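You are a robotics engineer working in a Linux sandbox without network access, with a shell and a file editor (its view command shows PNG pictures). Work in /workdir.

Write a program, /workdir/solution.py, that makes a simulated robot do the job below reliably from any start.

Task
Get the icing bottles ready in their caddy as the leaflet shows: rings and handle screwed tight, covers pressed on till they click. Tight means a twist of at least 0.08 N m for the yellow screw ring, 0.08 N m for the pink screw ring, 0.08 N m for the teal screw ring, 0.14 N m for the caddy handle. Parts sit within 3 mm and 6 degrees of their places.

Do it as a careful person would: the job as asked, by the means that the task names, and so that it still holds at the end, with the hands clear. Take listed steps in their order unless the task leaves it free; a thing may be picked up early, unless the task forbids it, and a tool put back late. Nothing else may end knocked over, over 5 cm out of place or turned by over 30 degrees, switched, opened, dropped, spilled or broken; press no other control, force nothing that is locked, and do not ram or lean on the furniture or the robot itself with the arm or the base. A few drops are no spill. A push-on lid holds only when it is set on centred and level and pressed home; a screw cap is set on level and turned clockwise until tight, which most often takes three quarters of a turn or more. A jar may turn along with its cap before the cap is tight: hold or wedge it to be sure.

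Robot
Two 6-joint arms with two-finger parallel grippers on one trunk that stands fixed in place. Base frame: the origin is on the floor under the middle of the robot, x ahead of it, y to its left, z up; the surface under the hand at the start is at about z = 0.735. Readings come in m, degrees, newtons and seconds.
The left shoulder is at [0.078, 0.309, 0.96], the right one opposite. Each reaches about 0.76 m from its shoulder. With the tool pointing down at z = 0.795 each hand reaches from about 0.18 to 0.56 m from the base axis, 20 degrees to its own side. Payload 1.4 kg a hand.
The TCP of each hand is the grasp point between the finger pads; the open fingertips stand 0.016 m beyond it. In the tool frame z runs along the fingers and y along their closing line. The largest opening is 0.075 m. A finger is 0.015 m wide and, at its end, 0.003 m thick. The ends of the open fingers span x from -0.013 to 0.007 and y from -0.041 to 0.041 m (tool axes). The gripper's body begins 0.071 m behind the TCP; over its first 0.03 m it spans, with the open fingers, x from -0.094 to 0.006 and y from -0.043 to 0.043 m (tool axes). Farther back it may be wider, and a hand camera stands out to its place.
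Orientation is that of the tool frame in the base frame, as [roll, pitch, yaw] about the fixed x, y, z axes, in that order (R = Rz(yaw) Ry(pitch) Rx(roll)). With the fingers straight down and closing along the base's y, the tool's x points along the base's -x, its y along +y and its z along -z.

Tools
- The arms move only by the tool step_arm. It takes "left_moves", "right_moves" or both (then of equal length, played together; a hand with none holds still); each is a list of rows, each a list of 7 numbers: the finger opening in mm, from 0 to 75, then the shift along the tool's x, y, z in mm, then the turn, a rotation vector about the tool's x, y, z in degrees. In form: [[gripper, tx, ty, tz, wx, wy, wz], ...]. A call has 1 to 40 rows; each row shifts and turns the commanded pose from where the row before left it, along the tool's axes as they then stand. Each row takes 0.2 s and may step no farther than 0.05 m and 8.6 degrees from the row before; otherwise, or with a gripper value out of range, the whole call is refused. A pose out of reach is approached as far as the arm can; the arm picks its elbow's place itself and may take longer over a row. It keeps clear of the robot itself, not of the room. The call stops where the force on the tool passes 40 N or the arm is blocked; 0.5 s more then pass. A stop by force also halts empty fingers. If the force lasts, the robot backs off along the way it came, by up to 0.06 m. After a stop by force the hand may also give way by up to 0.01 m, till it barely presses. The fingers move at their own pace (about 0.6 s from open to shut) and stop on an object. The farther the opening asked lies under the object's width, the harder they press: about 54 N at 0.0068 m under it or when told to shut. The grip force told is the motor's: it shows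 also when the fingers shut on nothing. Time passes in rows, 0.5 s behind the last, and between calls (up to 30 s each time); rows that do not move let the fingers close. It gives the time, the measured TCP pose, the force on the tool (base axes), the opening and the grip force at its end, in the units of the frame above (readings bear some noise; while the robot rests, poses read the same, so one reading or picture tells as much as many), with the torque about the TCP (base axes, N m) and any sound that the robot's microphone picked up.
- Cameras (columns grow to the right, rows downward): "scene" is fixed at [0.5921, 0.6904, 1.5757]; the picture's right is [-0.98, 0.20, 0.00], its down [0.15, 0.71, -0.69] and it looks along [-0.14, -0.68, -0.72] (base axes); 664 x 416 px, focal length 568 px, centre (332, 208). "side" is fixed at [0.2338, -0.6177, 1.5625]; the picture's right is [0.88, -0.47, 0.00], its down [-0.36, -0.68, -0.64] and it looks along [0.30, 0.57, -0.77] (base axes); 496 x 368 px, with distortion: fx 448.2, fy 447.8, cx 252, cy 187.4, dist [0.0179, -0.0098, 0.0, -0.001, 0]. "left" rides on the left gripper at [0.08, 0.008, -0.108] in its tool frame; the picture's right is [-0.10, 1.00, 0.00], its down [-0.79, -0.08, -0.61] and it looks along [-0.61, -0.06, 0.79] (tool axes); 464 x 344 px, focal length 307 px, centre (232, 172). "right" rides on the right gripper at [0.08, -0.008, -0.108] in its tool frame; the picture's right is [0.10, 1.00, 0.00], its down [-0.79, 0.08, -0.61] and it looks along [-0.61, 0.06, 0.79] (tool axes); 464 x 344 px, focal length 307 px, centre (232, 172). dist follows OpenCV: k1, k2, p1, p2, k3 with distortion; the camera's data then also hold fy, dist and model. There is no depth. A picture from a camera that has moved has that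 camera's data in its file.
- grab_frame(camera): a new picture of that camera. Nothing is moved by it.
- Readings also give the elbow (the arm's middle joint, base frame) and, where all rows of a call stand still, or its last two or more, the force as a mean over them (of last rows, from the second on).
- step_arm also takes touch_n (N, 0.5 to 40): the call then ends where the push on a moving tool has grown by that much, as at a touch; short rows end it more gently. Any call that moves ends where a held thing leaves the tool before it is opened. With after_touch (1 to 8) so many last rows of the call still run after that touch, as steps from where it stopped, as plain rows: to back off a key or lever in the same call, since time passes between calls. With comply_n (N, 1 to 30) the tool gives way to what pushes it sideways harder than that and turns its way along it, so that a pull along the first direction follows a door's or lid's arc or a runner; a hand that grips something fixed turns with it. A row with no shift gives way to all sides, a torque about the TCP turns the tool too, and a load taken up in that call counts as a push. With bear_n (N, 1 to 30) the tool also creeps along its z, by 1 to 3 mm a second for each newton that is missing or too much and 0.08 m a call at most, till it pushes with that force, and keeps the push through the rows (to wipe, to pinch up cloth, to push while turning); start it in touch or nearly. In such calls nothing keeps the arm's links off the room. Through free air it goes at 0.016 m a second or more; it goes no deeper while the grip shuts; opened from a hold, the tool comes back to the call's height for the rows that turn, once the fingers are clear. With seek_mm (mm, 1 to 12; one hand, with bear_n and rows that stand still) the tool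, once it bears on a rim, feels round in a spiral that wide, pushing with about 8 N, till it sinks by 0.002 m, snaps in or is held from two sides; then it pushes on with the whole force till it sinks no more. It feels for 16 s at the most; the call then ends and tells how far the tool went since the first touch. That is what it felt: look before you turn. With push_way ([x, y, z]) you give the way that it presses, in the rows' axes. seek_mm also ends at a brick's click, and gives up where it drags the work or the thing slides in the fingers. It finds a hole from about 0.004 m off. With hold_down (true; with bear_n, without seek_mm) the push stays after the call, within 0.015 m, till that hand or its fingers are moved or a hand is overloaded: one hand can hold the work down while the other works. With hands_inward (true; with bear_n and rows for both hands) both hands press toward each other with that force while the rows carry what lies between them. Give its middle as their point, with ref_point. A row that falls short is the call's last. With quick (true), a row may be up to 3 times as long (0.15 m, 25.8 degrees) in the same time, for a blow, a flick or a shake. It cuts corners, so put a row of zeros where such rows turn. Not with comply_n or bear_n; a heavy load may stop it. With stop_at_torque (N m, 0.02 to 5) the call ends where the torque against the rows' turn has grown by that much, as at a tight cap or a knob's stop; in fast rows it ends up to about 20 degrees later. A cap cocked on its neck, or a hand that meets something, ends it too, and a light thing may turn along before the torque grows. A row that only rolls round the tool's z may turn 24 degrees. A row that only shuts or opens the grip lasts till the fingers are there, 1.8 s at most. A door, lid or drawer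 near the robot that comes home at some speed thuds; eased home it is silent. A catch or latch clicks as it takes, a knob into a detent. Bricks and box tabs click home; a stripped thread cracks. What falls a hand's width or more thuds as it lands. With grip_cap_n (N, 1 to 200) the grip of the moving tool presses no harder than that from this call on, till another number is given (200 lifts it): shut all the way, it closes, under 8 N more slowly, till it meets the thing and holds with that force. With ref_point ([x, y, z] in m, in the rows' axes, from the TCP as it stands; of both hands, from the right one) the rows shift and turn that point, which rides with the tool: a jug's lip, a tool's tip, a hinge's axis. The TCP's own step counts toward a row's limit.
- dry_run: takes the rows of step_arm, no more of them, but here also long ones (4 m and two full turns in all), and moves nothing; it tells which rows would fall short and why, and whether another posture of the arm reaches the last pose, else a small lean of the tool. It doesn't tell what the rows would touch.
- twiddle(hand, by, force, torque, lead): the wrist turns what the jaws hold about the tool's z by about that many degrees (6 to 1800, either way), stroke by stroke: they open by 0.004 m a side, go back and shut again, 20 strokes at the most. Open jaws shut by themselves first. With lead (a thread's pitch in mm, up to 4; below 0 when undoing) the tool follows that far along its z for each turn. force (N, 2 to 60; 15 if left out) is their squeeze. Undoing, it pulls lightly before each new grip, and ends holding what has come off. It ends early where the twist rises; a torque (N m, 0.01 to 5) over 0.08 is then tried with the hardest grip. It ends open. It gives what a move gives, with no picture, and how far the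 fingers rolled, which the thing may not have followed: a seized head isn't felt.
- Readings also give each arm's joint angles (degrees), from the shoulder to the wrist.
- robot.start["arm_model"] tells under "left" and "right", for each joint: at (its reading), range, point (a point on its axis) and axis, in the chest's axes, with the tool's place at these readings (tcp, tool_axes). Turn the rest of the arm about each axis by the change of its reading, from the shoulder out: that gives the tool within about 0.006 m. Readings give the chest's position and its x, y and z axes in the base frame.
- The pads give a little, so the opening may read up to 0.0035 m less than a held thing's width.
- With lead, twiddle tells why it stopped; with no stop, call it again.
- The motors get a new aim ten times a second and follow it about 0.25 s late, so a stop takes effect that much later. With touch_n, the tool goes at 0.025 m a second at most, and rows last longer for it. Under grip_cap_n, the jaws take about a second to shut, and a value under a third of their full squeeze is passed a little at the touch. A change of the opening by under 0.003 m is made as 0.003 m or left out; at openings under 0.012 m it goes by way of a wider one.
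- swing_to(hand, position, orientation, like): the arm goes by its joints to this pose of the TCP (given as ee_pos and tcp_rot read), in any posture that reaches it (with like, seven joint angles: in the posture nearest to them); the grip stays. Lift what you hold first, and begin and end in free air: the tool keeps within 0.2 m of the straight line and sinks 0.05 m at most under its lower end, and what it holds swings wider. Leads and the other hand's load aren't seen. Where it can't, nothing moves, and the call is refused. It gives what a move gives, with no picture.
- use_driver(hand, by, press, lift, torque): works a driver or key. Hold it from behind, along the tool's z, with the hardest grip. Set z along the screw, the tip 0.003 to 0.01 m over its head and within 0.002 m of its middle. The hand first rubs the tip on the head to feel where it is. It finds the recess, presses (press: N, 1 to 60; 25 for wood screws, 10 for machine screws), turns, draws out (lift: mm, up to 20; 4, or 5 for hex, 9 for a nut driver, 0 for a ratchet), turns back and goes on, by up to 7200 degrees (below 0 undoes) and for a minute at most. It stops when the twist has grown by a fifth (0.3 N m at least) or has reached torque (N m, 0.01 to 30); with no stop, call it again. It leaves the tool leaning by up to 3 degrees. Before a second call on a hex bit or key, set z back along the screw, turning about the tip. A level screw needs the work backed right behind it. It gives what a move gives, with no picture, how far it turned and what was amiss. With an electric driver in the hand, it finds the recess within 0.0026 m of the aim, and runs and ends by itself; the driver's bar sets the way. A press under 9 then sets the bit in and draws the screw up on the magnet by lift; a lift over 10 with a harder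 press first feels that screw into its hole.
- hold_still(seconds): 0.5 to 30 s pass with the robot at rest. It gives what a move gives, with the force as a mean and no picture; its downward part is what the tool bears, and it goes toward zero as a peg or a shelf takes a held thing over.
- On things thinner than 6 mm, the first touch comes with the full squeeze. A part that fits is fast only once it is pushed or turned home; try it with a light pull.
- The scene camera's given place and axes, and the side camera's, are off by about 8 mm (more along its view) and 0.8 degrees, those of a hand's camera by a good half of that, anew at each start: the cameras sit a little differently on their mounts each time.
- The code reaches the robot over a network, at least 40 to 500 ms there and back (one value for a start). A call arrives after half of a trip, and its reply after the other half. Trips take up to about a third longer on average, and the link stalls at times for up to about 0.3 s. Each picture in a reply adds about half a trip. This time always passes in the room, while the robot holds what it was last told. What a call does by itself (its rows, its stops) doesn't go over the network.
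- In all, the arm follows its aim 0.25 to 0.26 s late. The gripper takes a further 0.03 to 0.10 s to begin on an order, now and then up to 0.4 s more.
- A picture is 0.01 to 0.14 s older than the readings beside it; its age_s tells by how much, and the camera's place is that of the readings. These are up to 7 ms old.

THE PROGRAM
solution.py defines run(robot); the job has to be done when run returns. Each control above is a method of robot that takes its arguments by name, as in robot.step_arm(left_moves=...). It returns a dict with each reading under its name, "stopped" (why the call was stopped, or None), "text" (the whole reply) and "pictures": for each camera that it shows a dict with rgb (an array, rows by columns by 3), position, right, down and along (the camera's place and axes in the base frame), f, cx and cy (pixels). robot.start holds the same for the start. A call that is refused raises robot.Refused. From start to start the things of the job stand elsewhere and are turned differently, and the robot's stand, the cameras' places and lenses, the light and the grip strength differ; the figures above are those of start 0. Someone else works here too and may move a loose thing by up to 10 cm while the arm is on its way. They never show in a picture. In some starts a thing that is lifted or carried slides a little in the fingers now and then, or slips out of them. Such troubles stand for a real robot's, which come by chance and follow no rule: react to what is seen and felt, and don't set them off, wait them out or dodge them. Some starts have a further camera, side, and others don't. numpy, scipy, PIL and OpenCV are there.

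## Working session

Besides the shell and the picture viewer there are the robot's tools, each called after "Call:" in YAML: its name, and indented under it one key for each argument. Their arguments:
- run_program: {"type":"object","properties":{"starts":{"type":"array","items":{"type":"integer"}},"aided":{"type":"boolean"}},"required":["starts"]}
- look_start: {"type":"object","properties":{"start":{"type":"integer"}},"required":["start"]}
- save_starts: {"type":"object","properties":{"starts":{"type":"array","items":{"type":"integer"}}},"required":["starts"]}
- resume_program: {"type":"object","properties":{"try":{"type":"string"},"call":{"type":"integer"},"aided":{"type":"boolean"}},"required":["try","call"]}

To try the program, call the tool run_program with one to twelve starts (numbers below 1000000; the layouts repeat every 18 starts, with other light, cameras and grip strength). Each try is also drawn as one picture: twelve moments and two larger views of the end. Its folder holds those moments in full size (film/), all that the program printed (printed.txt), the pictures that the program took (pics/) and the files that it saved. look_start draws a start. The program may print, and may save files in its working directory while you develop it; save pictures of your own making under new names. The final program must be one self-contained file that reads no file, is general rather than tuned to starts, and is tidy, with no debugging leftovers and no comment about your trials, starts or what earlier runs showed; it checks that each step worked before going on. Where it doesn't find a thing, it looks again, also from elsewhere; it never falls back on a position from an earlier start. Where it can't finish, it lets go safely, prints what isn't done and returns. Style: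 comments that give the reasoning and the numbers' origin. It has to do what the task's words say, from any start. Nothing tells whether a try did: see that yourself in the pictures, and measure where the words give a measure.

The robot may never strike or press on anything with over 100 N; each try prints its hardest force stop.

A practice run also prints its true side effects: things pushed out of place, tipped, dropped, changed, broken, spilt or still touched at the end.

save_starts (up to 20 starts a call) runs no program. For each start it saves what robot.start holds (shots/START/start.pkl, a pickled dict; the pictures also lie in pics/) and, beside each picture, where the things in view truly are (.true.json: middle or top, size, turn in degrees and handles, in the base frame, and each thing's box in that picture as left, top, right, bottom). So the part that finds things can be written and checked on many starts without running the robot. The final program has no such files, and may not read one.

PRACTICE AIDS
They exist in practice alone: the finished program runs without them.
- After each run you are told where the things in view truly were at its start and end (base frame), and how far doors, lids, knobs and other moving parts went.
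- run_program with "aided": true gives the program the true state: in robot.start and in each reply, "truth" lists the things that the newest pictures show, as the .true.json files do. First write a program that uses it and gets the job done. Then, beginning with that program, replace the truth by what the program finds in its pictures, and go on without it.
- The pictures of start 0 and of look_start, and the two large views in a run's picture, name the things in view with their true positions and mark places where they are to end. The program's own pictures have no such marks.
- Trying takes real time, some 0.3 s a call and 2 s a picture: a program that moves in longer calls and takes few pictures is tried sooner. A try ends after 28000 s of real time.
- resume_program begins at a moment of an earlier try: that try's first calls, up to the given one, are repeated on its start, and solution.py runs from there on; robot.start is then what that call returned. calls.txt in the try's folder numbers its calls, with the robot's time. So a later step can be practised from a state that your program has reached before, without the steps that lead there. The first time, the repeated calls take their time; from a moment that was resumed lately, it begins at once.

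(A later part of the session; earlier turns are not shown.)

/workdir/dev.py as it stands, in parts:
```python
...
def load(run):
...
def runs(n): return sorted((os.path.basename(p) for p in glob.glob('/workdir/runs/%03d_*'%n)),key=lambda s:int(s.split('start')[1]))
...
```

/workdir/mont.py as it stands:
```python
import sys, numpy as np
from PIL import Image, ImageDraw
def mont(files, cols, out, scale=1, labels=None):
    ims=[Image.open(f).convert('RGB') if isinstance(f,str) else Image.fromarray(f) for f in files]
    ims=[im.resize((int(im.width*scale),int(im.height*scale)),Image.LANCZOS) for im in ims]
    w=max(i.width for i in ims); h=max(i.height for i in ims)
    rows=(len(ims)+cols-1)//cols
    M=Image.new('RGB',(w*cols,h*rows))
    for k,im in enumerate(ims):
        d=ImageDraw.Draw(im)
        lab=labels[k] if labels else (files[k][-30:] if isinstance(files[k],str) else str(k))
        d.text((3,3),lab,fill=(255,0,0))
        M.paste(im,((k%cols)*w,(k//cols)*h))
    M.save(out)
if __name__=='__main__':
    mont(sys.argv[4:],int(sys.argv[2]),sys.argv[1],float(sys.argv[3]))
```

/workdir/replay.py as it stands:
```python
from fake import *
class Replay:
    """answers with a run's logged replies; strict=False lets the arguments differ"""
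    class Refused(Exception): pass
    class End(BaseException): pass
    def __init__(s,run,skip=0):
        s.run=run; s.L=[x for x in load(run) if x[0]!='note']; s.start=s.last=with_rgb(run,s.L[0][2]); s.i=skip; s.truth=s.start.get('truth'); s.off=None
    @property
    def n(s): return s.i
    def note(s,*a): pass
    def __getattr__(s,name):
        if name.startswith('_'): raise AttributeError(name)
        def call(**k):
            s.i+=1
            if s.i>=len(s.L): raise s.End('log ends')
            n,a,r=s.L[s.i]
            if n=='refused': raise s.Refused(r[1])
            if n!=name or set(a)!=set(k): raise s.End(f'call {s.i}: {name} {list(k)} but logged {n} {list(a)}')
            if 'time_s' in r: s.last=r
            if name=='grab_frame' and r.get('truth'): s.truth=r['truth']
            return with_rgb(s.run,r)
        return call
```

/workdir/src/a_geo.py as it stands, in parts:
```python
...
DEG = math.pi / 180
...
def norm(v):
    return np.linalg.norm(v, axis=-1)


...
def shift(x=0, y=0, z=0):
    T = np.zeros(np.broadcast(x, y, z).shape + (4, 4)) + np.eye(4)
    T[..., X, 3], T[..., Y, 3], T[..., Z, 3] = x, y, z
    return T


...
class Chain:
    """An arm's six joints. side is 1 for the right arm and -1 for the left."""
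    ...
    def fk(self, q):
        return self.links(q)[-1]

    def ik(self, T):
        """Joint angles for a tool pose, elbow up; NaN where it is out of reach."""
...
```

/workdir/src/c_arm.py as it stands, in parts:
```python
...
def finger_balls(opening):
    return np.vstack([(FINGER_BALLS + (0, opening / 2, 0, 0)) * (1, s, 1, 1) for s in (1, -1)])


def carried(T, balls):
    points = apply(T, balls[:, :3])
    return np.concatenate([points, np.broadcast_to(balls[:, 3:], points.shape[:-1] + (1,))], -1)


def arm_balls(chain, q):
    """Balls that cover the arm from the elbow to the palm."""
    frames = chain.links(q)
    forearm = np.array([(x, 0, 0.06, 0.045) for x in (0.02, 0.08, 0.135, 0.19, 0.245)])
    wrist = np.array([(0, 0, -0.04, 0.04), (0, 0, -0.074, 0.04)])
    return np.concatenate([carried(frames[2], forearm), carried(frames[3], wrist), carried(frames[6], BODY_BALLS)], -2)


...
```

```bash
cd /workdir; cut -c1-190 runs/012_start3/say.txt | head -84; python3 - <<'EOF'
from dev import *
for r in runs(12):
    L=load(r)
    for x in L:
        if x[0]=='step_arm' and 'out of reach' in x[2]['text']: print(r,x[2]['n'],[l[:400] for l in x[2]['text'].split('\n') if 'reach' in l or 'joint a' in l])
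EOF
```

```text
missing []
== step 0 t 223 call 113
pick pink bottle left lean 16 cost 1.0 rest None
   fit@116 bot 0.30(173) fix [-0.3 -0.1 -1.0] | err [-0.8  0.6 -0.4] y63 t0 foot 0
  near [-0.5 -0.2 -0.1] [ 1.5 -1.0 -9.1]
   fit@118 bot 0.35(220) fix [-0.2 -0.2 -1.1] | err [-0.9  0.4 -0.3] y63 t0 foot 0
  at [-0.9  1.2 -0.0] [-0.7  0.2  0.2]
  grasp width 43.8 of 44.0 force 21.4 off [ 0.6 -1.3 -0.2 -0.4 -0.3 -0.2]
  lifted width 43.8 [-0.3  1.1 -2.4]
  watch d 0.27 angle 80 elev 22 free 25 cost 3.4
   fit@128 bot 0.41(197)/0.45(123) cad 0.63(91)/0.39(360) fix [-0.3  0.4 -1.1] [ 0.4  0.1 -0.1] | err [-1.4  0.6 -1.0] y-175 t2 foot 36
  over [ 0.6 -2.4 29.0 -0.3  2.1 -0.1] grip [ 1.4 -0.0  5.6 -0.1 -2.7 -0.2]
   fit@131 bot 0.42(198)/0.43(125) cad 0.58(86)/0.39(358) fix [-0.4  0.4 -1.9] [0.3 0.1 0.3] | err [-0.6 -0.1 -1.0] y-175 t0 foot 36
  over [-0.1 -0.4 28.0 -0.2 -0.0 -0.2] grip [-0.2 -0.0  0.2 -0.1  0.2  0.0]
  lined up False [ 0.6 -0.9 22.6 -0.3 -0.1 -0.2]
  dropped [ 1.0 -1.3 20.0 -0.5 -0.3 -0.2] [-1.9  0.5 -1.4]
   fit@140 bot 0.44(196)/0.43(99) cad 0.53(98)/0.39(360) fix [-0.4  0.1 -2.0] [-0.0  0.1  0.1] | err [-0.4  0.3 -0.9] y-175 t0 foot 28
  seen [ 1.0 -1.0 20.0 -0.5 -0.3 -0.0]
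  watch d 0.27 angle 79 elev 22 free 25 cost 2.8
   fit@147 bot 0.44(197)/0.54(126) cad 0.60(89)/0.41(356) fix [-0.2 -0.1 -1.6] [ 0.2 -0.0  0.2] | err [-0.5  0.9 -0.5] y-175 t2 foot 38
  over [-0.8 -0.2 31.5 -0.4  2.0  0.2] grip [ 0.0  0.0 -0.1  0.0  0.1 -0.1]
   fit@150 bot 0.44(198)/0.44(125) cad 0.58(88)/0.39(354) fix [-0.5  0.5 -2.0] [0.4 0.2 0.2] | err [-0.7  0.7 -0.3] y-175 t0 foot 35
  over [-1.0 -2.3 27.7 -0.3  0.0  0.3] grip [-0.1  0.0  0.1 -0.0  0.1 -0.0]
  lined up False [-1.7  1.4 27.2  0.5  0.0  0.2]
  dropped [ 0.6 -0.6 18.1 -0.1 -0.7  0.2] [-1.2  1.8 -1.7]
   fit@159 bot 0.44(198)/0.50(85) cad 0.49(100)/0.38(352) fix [-0.6  0.4 -1.8] [-0.2  0.1  0.5] | err [-0.2  0.0 -1.3] y-175 t0 foot 26
  seen [ 0.4 -0.5 17.7 -0.2 -0.8  0.3]
  lowered [ 0.1 -1.3 -0.7 -0.0 -0.2  0.0] [ 4.7 -2.8  0.8]
  pressed [ 0.1 -1.0 -0.8 -0.1 -0.1  0.0] [ 3.0 -2.2  5.9]
   fit@163 bot 0.41(156)/0.38(63) cad 0.44(156)/0.37(350) fix [-0.8  0.2 -2.1] [-0.3  0.1  0.2] | err [-0.6  0.3 -1.0] y-175 t0 foot 8
  seen [-0.3 -0.8 -0.0 -0.0  0.3  0.3]
   fit@167 bot 0.36(164)/0.40(118) cad 0.49(77)/0.38(349) fix [-1.3  0.3 -1.6] [-0.2  0.3  0.4] | err [-1.5 -0.1 -0.8] y-175 t0 foot 8
  final [-0.5 -0.3  0.2  0.2  0.3  0.0]
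== step 1 t 367 call 167
pick teal bottle left lean 8 cost 0.8 rest None
   fit@172 bot 0.22(204) fix [-0.1  0.1 -0.7] | err [-0.6 -0.0 -0.2] y119 t0 foot 0
  near [-0.1 -0.2 -0.1] [ 0.3 -0.5 -9.5]
   fit@174 bot 0.24(219) fix [ 0.2  0.1 -1.3] | err [ 0.3  1.1 -0.1] y119 t0 foot 0
  at [-0.9 -0.3 -2.1] [-1.2  0.4  0.9]
  grasp width 43.8 of 44.0 force 26.5 off [ 1.3  0.2  2.0  0.4  0.4 -1.0]
  lifted width 43.8 [ 0.5 -0.5 -3.3]
  watch d 0.30 angle 94 elev 22 free 25 cost 3.6
   fit@189 bot 0.37(196)/0.45(116) cad 0.55(151)/0.41(239) fix [-0.3 -0.2 -1.9] [ 0.7 -0.2  0.4] | err [-1.3  0.2 -0.5] y6 t1 foot 43
  over [-1.7 -2.8 35.6 -0.9  0.3  0.3] grip [ 0.9 -0.2  0.0  0.4 -0.1 -0.4]
   fit@192 bot 0.40(195)/0.47(115) cad 0.57(155)/0.41(231) fix [ 0.0 -0.1 -1.8] [ 0.6 -0.3  0.2] | err [-1.3  0.0 -0.3] y5 t1 foot 35
  over [-1.4 -1.7 27.7 -0.7  0.3  0.0] grip [-0.1 -0.0  0.2  0.1  0.1 -0.1]
  lined up False [ 1.3  0.7 26.3 -0.2 -0.2  0.0]
  dropped [-1.2 -1.1 16.9 -0.8  0.7  0.1] [-1.8  1.3 -1.7]
   fit@201 bot 0.26(164)/0.34(78) cad 0.46(169)/0.39(229) fix [-0.3  0.1 -2.0] [0.0 0.3 0.0] | err [-1.2  0.2  1.8] y5 t1 foot 21
  seen [ 0.4 -0.4 15.9 -0.3 -0.6 -0.2]
  lowered [ 0.1 -0.2  2.3  0.0 -0.2 -0.3] [-2.5  2.3 -0.1]
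  pressed [-0.0 -0.4  1.7  0.0 -0.1 -0.2] [0.0 1.5 5.2]
   fit@205 bot 0.35(154)/0.39(63) cad 0.53(181)/0.40(229) fix [-1.0  0.4 -2.6] [-0.2  0.5 -0.1] | err [-1.2 -0.3 -1.0] y5 t0 foot 8
  seen [ 1.0 -0.2  0.1  0.1 -0.6 -0.5]
   fit@209 bot 0.34(166)/0.35(109) cad 0.64(79)/0.41(229) fix [-0.6  0.6 -1.5] [-0.1  0.4 -0.3] | err [-1.3 -1.1 -2.1] y5 t0 foot 8
  final [ 0.8 -0.2 -1.1 -0.1  0.0 -0.1]
== step 2 t 459 call 209
pick yellow bottle left lean 8 cost 0.7 rest None
   fit@213 bot 0.34(205) fix [ 0.1  0.1 -0.9] | err [-1.1 -0.7 -0.1] y-12 t0 foot 0
  near [-0.3 -0.6  0.1] [ 2.0 -0.5 -8.9]
   fit@215 bot 0.39(218) fix [ 0.4  0.0 -1.0] | err [-0.6  0.1 -0.1] y-12 t0 foot 0
  at [-1.0  0.9 -1.8] [1.0 0.4 0.4]
  grasp width 43.8 of 44.0 force 21.7 off [ 1.4  0.7  1.6  0.3 -0.1 -0.4]
  lifted width 43.8 [ 0.7  0.3 -2.8]
  watch d 0.30 angle 62 elev 16 free 20 cost 3.9
   fit@225 bot 0.42(198)/0.27(132) cad 0.48(245)/0.38(215) fix [-0.6  0.2 -0.6] [0.4 0.3 0.7] | err [-0.7  0.0 -0.9] y5 t0 foot 44
  over [ 2.6  1.3 36.0  0.2 -0.2  0.1] grip [ 0.7 -0.0 -0.3  0.0 -0.1 -0.2]
   fit@228 bot 0.44(198)/0.42(130) cad 0.46(204)/0.37(194) fix [ 0.2 -0.6 -0.9] [-0.2  0.1  0.5] | err [-0.9  0.7 -0.6] y5 t1 foot 35
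  over [ 1.3  3.4 27.4  0.6 -0.5  0.0] grip [-0.1  0.0  0.1 -0.0  0.0 -0.1]
   fit@231 bot 0.44(198)/0.42(110) cad 0.53(246)/0.39(194) fix [-0.5 -0.8 -1.4] [-0.3  0.3  0.5] | err [-1.3 -0.3 -0.5] y5 t0 foot 34
  over [ 1.2 -0.1 26.5  0.3 -0.2  0.3] grip [-0.1 -0.0  0.1  0.0  0.1 -0.0]
  lined up False [-1.9 -2.1 26.9  0.0  0.5  0.2]
  dropped [ 0.2  0.3 19.2  0.8 -0.2  0.3] [-0.8  1.4 -1.3]
   fit@240 bot 0.46(197)/0.36(72) cad 0.49(249)/0.35(185) fix [-0.2 -0.8 -1.1] [-1.8 -0.2 -0.2] | err [-0.2 -0.4 -1.1] y5 t1 foot 27
  seen [ 0.6  0.3 19.0  0.5 -0.2  0.5]
  watch d 0.30 angle 62 elev 16 free 20 cost 3.7
   fit@247 bot 0.42(197)/0.32(137) cad 0.51(240)/0.38(207) fix [ 0.3 -0.3 -0.8] [ 0.9 -0.5  0.6] | err [-0.5  0.1 -0.5] y5 t0 foot 44
  over [ 1.6  3.1 36.5  0.1 -0.3  0.5] grip [ 0.2  0.0 -0.2 -0.0  0.1 -0.1]
   fit@250 bot 0.42(197)/0.42(129) cad 0.51(242)/0.38(189) fix [ 0.1  0.2 -1.2] [ 1.0 -0.4  0.5] | err [-0.8  0.5 -0.8] y5 t1 foot 35
  over [ 3.2  2.2 27.2  0.4 -0.5  0.3] grip [ 0.0 -0.0 -0.0 -0.0 -0.0 -0.0]
   fit@253 bot 0.41(197)/0.38(111) cad 0.52(243)/0.41(189) fix [ 0.5 -0.3 -1.3] [ 0.7 -0.2  0.6] | err [-1.5  0.3 -0.8] y4 t0 foot 35
  over [-0.1  1.1 27.2  0.1 -0.1 -0.3] grip [-0.1 -0.0  0.1  0.1  0.1 -0.0]
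  lined up False [-2.3 -2.8 26.9 -0.7  0.2 -0.3]
  dropped [ 0.1 -0.1 19.0  0.2 -0.5 -0.3] [ 0.7 -0.3  0.6]
012_start0 110 ['left_joint angles: [15.9, 64.7, 0.0, 31.8, 51.3, 72.0, -27.1]', 'left hand out of reach, approached as far as the arm can: row 16 (row 16: the arm would meet the other arm; short by 0.021 m and 3.0 degrees)', 'right_joint angles: [51.0, 50.5, 0.0, 43.9, 76.5, 110.6, -110.8]']
012_start3 161 ['left_joint angles: [34.7, 59.5, 0.0, 52.9, 56.7, 97.6, 35.3]', 'left hand out of reach, approached as far as the arm can: row 1 (row 1: the arm would meet the other arm; short by 0.013 m and 1.0 degrees)', 'right_joint angles: [15.1, 45.9, 0.0, 73.7, 52.5, 48.6, -82.3]']
012_start3 322 ['left_joint angles: [51.8, 50.8, 0.0, 55.3, 73.6, 93.3, -97.2]', 'right_joint angles: [3.6, 23.2, 0.0, 93.8, 63.3, 47.5, -83.4]', 'right hand out of reach, approached as far as the arm can: row 19 (row 19: the arm would meet the other arm; short by 0.019 m and 7.0 degrees)']
```

```bash
cd /workdir && cut -c1-190 runs/012_start3/say.txt | sed -n '85,135p' | grep -v '^  File\|^    '; cat > r6.py <<'EOF'
from r2 import *
L=[x for x in load('012_start3') if x[0] not in('note','refused')]
ch=Chain(-1); prev=None
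def rd(r):
    T=shift(*r['left_ee_pos']); T[:3,:3]=Rotation.from_euler('xyz',r['left_tcp_rot'],degrees=True).as_matrix(); return ch.ik(T)
np.set_printoptions(precision=2)
for n,k,r in L:
    if n=='step_arm' and 'left_moves' in k:
        q=rd(r)
        if any(a<r['n']<b for a,b in((131,139),(150,158),(192,200),(231,239))): print(r['n'],len(k['left_moves']),(q-prev)/DEG)
        prev=q
for run,n in(('012_start0',110),('012_start3',161),('012_start3',322)):
    r=[x[2] for x in load(run) if x[0]=='step_arm' and x[2]['n']==n][0]; B=[]
    for h,s in(('left',-1),('right',1)):
        q=np.radians(np.delete(r[h+'_joint angles'],2)); c=Chain(s); B.append(np.vstack([arm_balls(c,q),carried(c.fk(q),finger_balls(r[h+'_width']))]))
    D=norm(B[0][:,None,:3]-B[1][:,:3])-B[0][:,3:]-B[1][:,3]; i,j=np.unravel_index(D.argmin(),D.shape); print(run,n,'gap %.3f'%D.min(),i,j,len(B[0]))
EOF
python3 r6.py
```

```text
   fit@262 bot 0.47(196)/0.36(71) cad 0.54(249)/0.41(185) fix [ 0.6 -0.1 -1.3] [ 0.9 -0.5  0.4] | err [-1.2  0.5 -1.1] y4 t1 foot 27
  seen [ 0.7 -0.8 18.8  0.1 -0.5 -0.3]
  lowered [ 0.1 -0.6  2.1 -0.2 -0.1 -0.1] [-0.5 -0.3 -1.6]
  pressed [ 0.2 -0.4 -0.3 -0.2 -0.0  0.0] [-0.1  1.1  4.4]
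   fit@266 bot 0.46(156)/0.40(54) cad 0.45(227)/0.41(187) fix [ 0.5 -0.2 -1.2] [ 0.8 -0.2  0.3] | err [-1.5  0.3 -0.9] y5 t0 foot 8
  seen [-0.2 -1.6  0.1 -1.5  0.0  0.3]
   fit@270 bot 0.55(165)/0.25(87) cad 0.60(240)/0.39(185) fix [ 0.4  0.2 -1.4] [ 0.9 -0.4  0.1] | err [-1.7 -0.3 -1.6] y5 t0 foot 8
  final [-0.5 -0.2 -0.6 -0.4 -0.1  0.5]
== step 3 t 566 call 270
pick nozzle left lean 20 cost 1.0 rest None
   fit@274 noz 0.43(110) fix [-0.3 -0.3  0.0] | err [-1.5  1.4  0.0] y-172 t0 foot 0
  near [-0.2 -0.5 -0.2] [ 2.4 -0.3 -8.8]
   fit@276 noz 0.49(123) fix [-0.5 -0.4  0.0] | err [-1.7  0.8  0.0] y-172 t0 foot 0
  at [ 0.7 -0.3  1.7] [-1.4  1.7 -0.4]
  grasp width 17.5 of 17.9 force 13.8 off [-2.1  0.2 -1.9  0.0 -0.5  0.2]
  lifted width 17.5 [ 2.5 -0.6 -0.3]
  watch d 0.24 angle 85 elev 10 free 22 cost 2.9
   fit@286 noz 0.58(87)/0.30(27) cad 0.67(51)/0.55(20) bot 0.37(127)/0.28(116) fix [-0.5 -0.2 -0.3] [-0.1 -0.6 -0.4] | err [-1.3  0.2  0.2] y-167 t0 foot 123
  over [-1.3 -0.6 22.8  1.1  1.8  1.4] grip [ 0.4 -0.0  1.0 -0.2  1.7  0.0]
   fit@289 noz 0.57(85)/0.29(26) cad 0.66(56)/0.56(20) bot 0.34(123)/0.28(117) fix [-0.6  0.2 -0.7] [-0.2 -0.5 -0.4] | err [-1.6  0.0 -0.2] y-168 t1 foot 117
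  over [ 0.0  1.1 16.4  0.9  1.1  0.2] grip [-0.1  0.0  0.2 -0.1  0.9  0.0]
   fit@292 noz 0.58(86)/0.41(27) cad 0.65(60)/0.54(20) bot 0.38(111)/0.26(110) fix [-0.5 -0.3 -1.1] [-0.6 -0.6 -0.6] | err [-1.9  0.6 -0.7] y-169 t2 foot 113
  over [-2.6  0.4 13.1  0.7  1.0 -0.5] grip [-0.2 -0.0  0.3 -0.1  1.1  0.0]
  lined up True [ 1.5 -0.9 14.3  0.5  0.0 -0.1]
  dropped [-0.1  0.6  4.5  1.2  0.9 -0.1] [-0.9  0.9 -0.6]
   fit@298 noz 0.55(85)/0.46(26) cad 0.67(71)/0.58(18) bot 0.35(100)/0.28(91) fix [ 0.2 -0.4 -1.0] [-0.8 -1.0 -0.7] | err [-2.0  0.9 -0.7] y-168 t2 foot 104
  seen [-0.1  0.7  4.0  1.3  0.9  0.0]
  lowered [-0.4 -0.5  1.1  0.2  0.1  0.1] [ 1.9 -2.0  0.6]
  pressed [ 0.0 -0.8 -0.5 -0.1 -0.2  0.1] [ 0.4 -1.3  6.1]
   fit@302 noz 0.47(87)/0.34(26) cad 0.46(65)/0.49(18) bot 0.36(102)/0.24(88) fix [-0.4 -0.4 -2.1] [-0.5 -0.6 -0.3] | err [-3.6  1.1 -0.1] y-168 t0 foot 102
  seen [ 0.4 -0.2  1.8 -0.6 -0.3  0.0]
   fit@306 noz 0.34(108)/0.33(62) cad 0.77(15)/0.24(18) bot 0.32(86)/0.24(88) fix [-0.1 -0.3 -2.2] [-0.0 -0.6  0.1] | err [-3.5  1.7 -2.1] y-168 t0 foot 102
  final [ 0.1 -0.1 -0.6 -1.3 -0.5 -0.0]
== step 4 t 626 call 306
pick nozzle left lean 4 cost 0.5 rest None
   fit@310 noz 0.40(90) fix [0.2 0.2 0.3] | err [-1.2  1.3 -0.0] y108 t0 foot 0
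  near [-0.0 -0.3  0.1] [ 2.4 -0.6 -8.8]
   fit@312 noz 0.38(112) fix [0.1 0.3 0.6] | err [-1.4  0.3 -0.0] y108 t0 foot 0
  at [-0.1 -0.9 -0.6] [0.3 0.4 0.2]
  grasp width 17.5 of 17.9 force 13.6 off [ 0.9 -0.2  0.5 -0.1 -0.2 -0.1]
  lifted width 17.5 [ 1.5  0.3 -1.1]
Traceback (most recent call last):
132 10 [ 0.11 -0.02 -0.01  0.03  0.00  0.01]
133 10 [ 0.01 -0.03  0.03 -0.74 -0.18  0.01]
134 10 [-0.06  0.04 -0.07  0.21  0.25  0.06]
135 10 [ 0.14 -0.14  0.47 -0.89 -0.09 -0.04]
136 10 [ 0.08 -0.01  0.88  0.33  0.10  0.04]
137 10 [-0.06  0.06 -0.06 -0.15 -0.04 -0.08]
138 5 [-0.00  0.48 -0.16  0.12 -0.07  0.06]
151 10 [ 0.03 -0.09  0.04 -0.46 -0.71  0.06]
152 10 [ 0.14  0.08 -0.12 -0.21  0.34  0.10]
153 10 [-0.05  0.02 -0.04  0.12 -0.21 -0.03]
154 10 [ 0.03 -0.13  0.24 -0.41  0.10 -0.01]
155 10 [-0.03  0.07  0.12 -0.13  0.07 -0.02]
156 10 [-0.06  0.09 -0.19  0.39 -0.11 -0.02]
157 6 [ 0.07  0.99  0.18 -0.19  0.14  0.00]
193 10 [-0.01 -0.07  0.16 -1.37  0.06  0.14]
194 10 [-0.10  0.03 -0.02  0.41 -0.16 -0.05]
195 10 [ 0.01 -0.05  0.07 -0.31  0.02  0.04]
196 10 [-0.02  0.09 -0.12  0.46 -0.02 -0.07]
197 10 [-0.02 -0.01  0.02 -0.15  0.00  0.00]
198 10 [-0.01 -0.12  0.21 -0.08 -0.00 -0.01]
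199 6 [-0.04  1.40 -0.24  0.11  0.10  0.02]
232 10 [-0.00  0.11 -0.09 -0.81 -0.39  0.04]
233 10 [ 0.08 -0.08  0.10 -0.05  0.14 -0.02]
234 10 [ 0.02  0.11 -0.16  0.33  0.04  0.04]
235 10 [ 0.01 -0.02  0.03 -0.01  0.00  0.01]
236 10 [ 0.00 -0.05  0.08 -0.39  0.02 -0.03]
237 10 [ 0.01  0.06 -0.10  0.40 -0.02  0.04]
238 6 [ 0.02  1.17 -0.09  0.06  0.02  0.00]
012_start0 110 gap 0.050 1 6 86
012_start3 161 gap 0.034 17 85 86
012_start3 322 gap 0.051 19 55 86
```

```bash
cd /workdir; ls; wc -l src/*.py; cat mk.sh
```

```text
__pycache__
a1.py
a2.py
a3.py
a4.py
a5.py
a6.py
a7.py
a8.py
dev.py
fake.py
mk.sh
mont.py
old
p0.py
p1.py
p2.py
p3.py
p4.py
p5.py
p6.py
p7.py
p8.py
p9.py
pics
plot.py
r1.py
r2.py
r3.py
r4.py
r5.py
r6.py
replay.py
runs
shots
solution.py
src
start0
t1.py
tmp
truths.py
zoom.py
  149 src/a_geo.py
  361 src/b_vis.py
  249 src/c_arm.py
  152 src/d_room.py
  111 src/e_parts.py
   85 src/exp3.py
   18 src/exp4.py
   10 src/exp5.py
   38 src/exp6.py
   90 src/f_find.py
  189 src/g_survey.py
  177 src/h_plan.py
  163 src/i_work.py
   61 src/spy.py
 1853 total
#!/bin/sh
# mk.sh [dev files...]: builds solution.py
cd /workdir; cat src/[a-z]_*.py > solution.py; for f in "$@"; do cat src/$f.py >> solution.py; done; python3 -m py_compile solution.py && wc -l solution.py
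```

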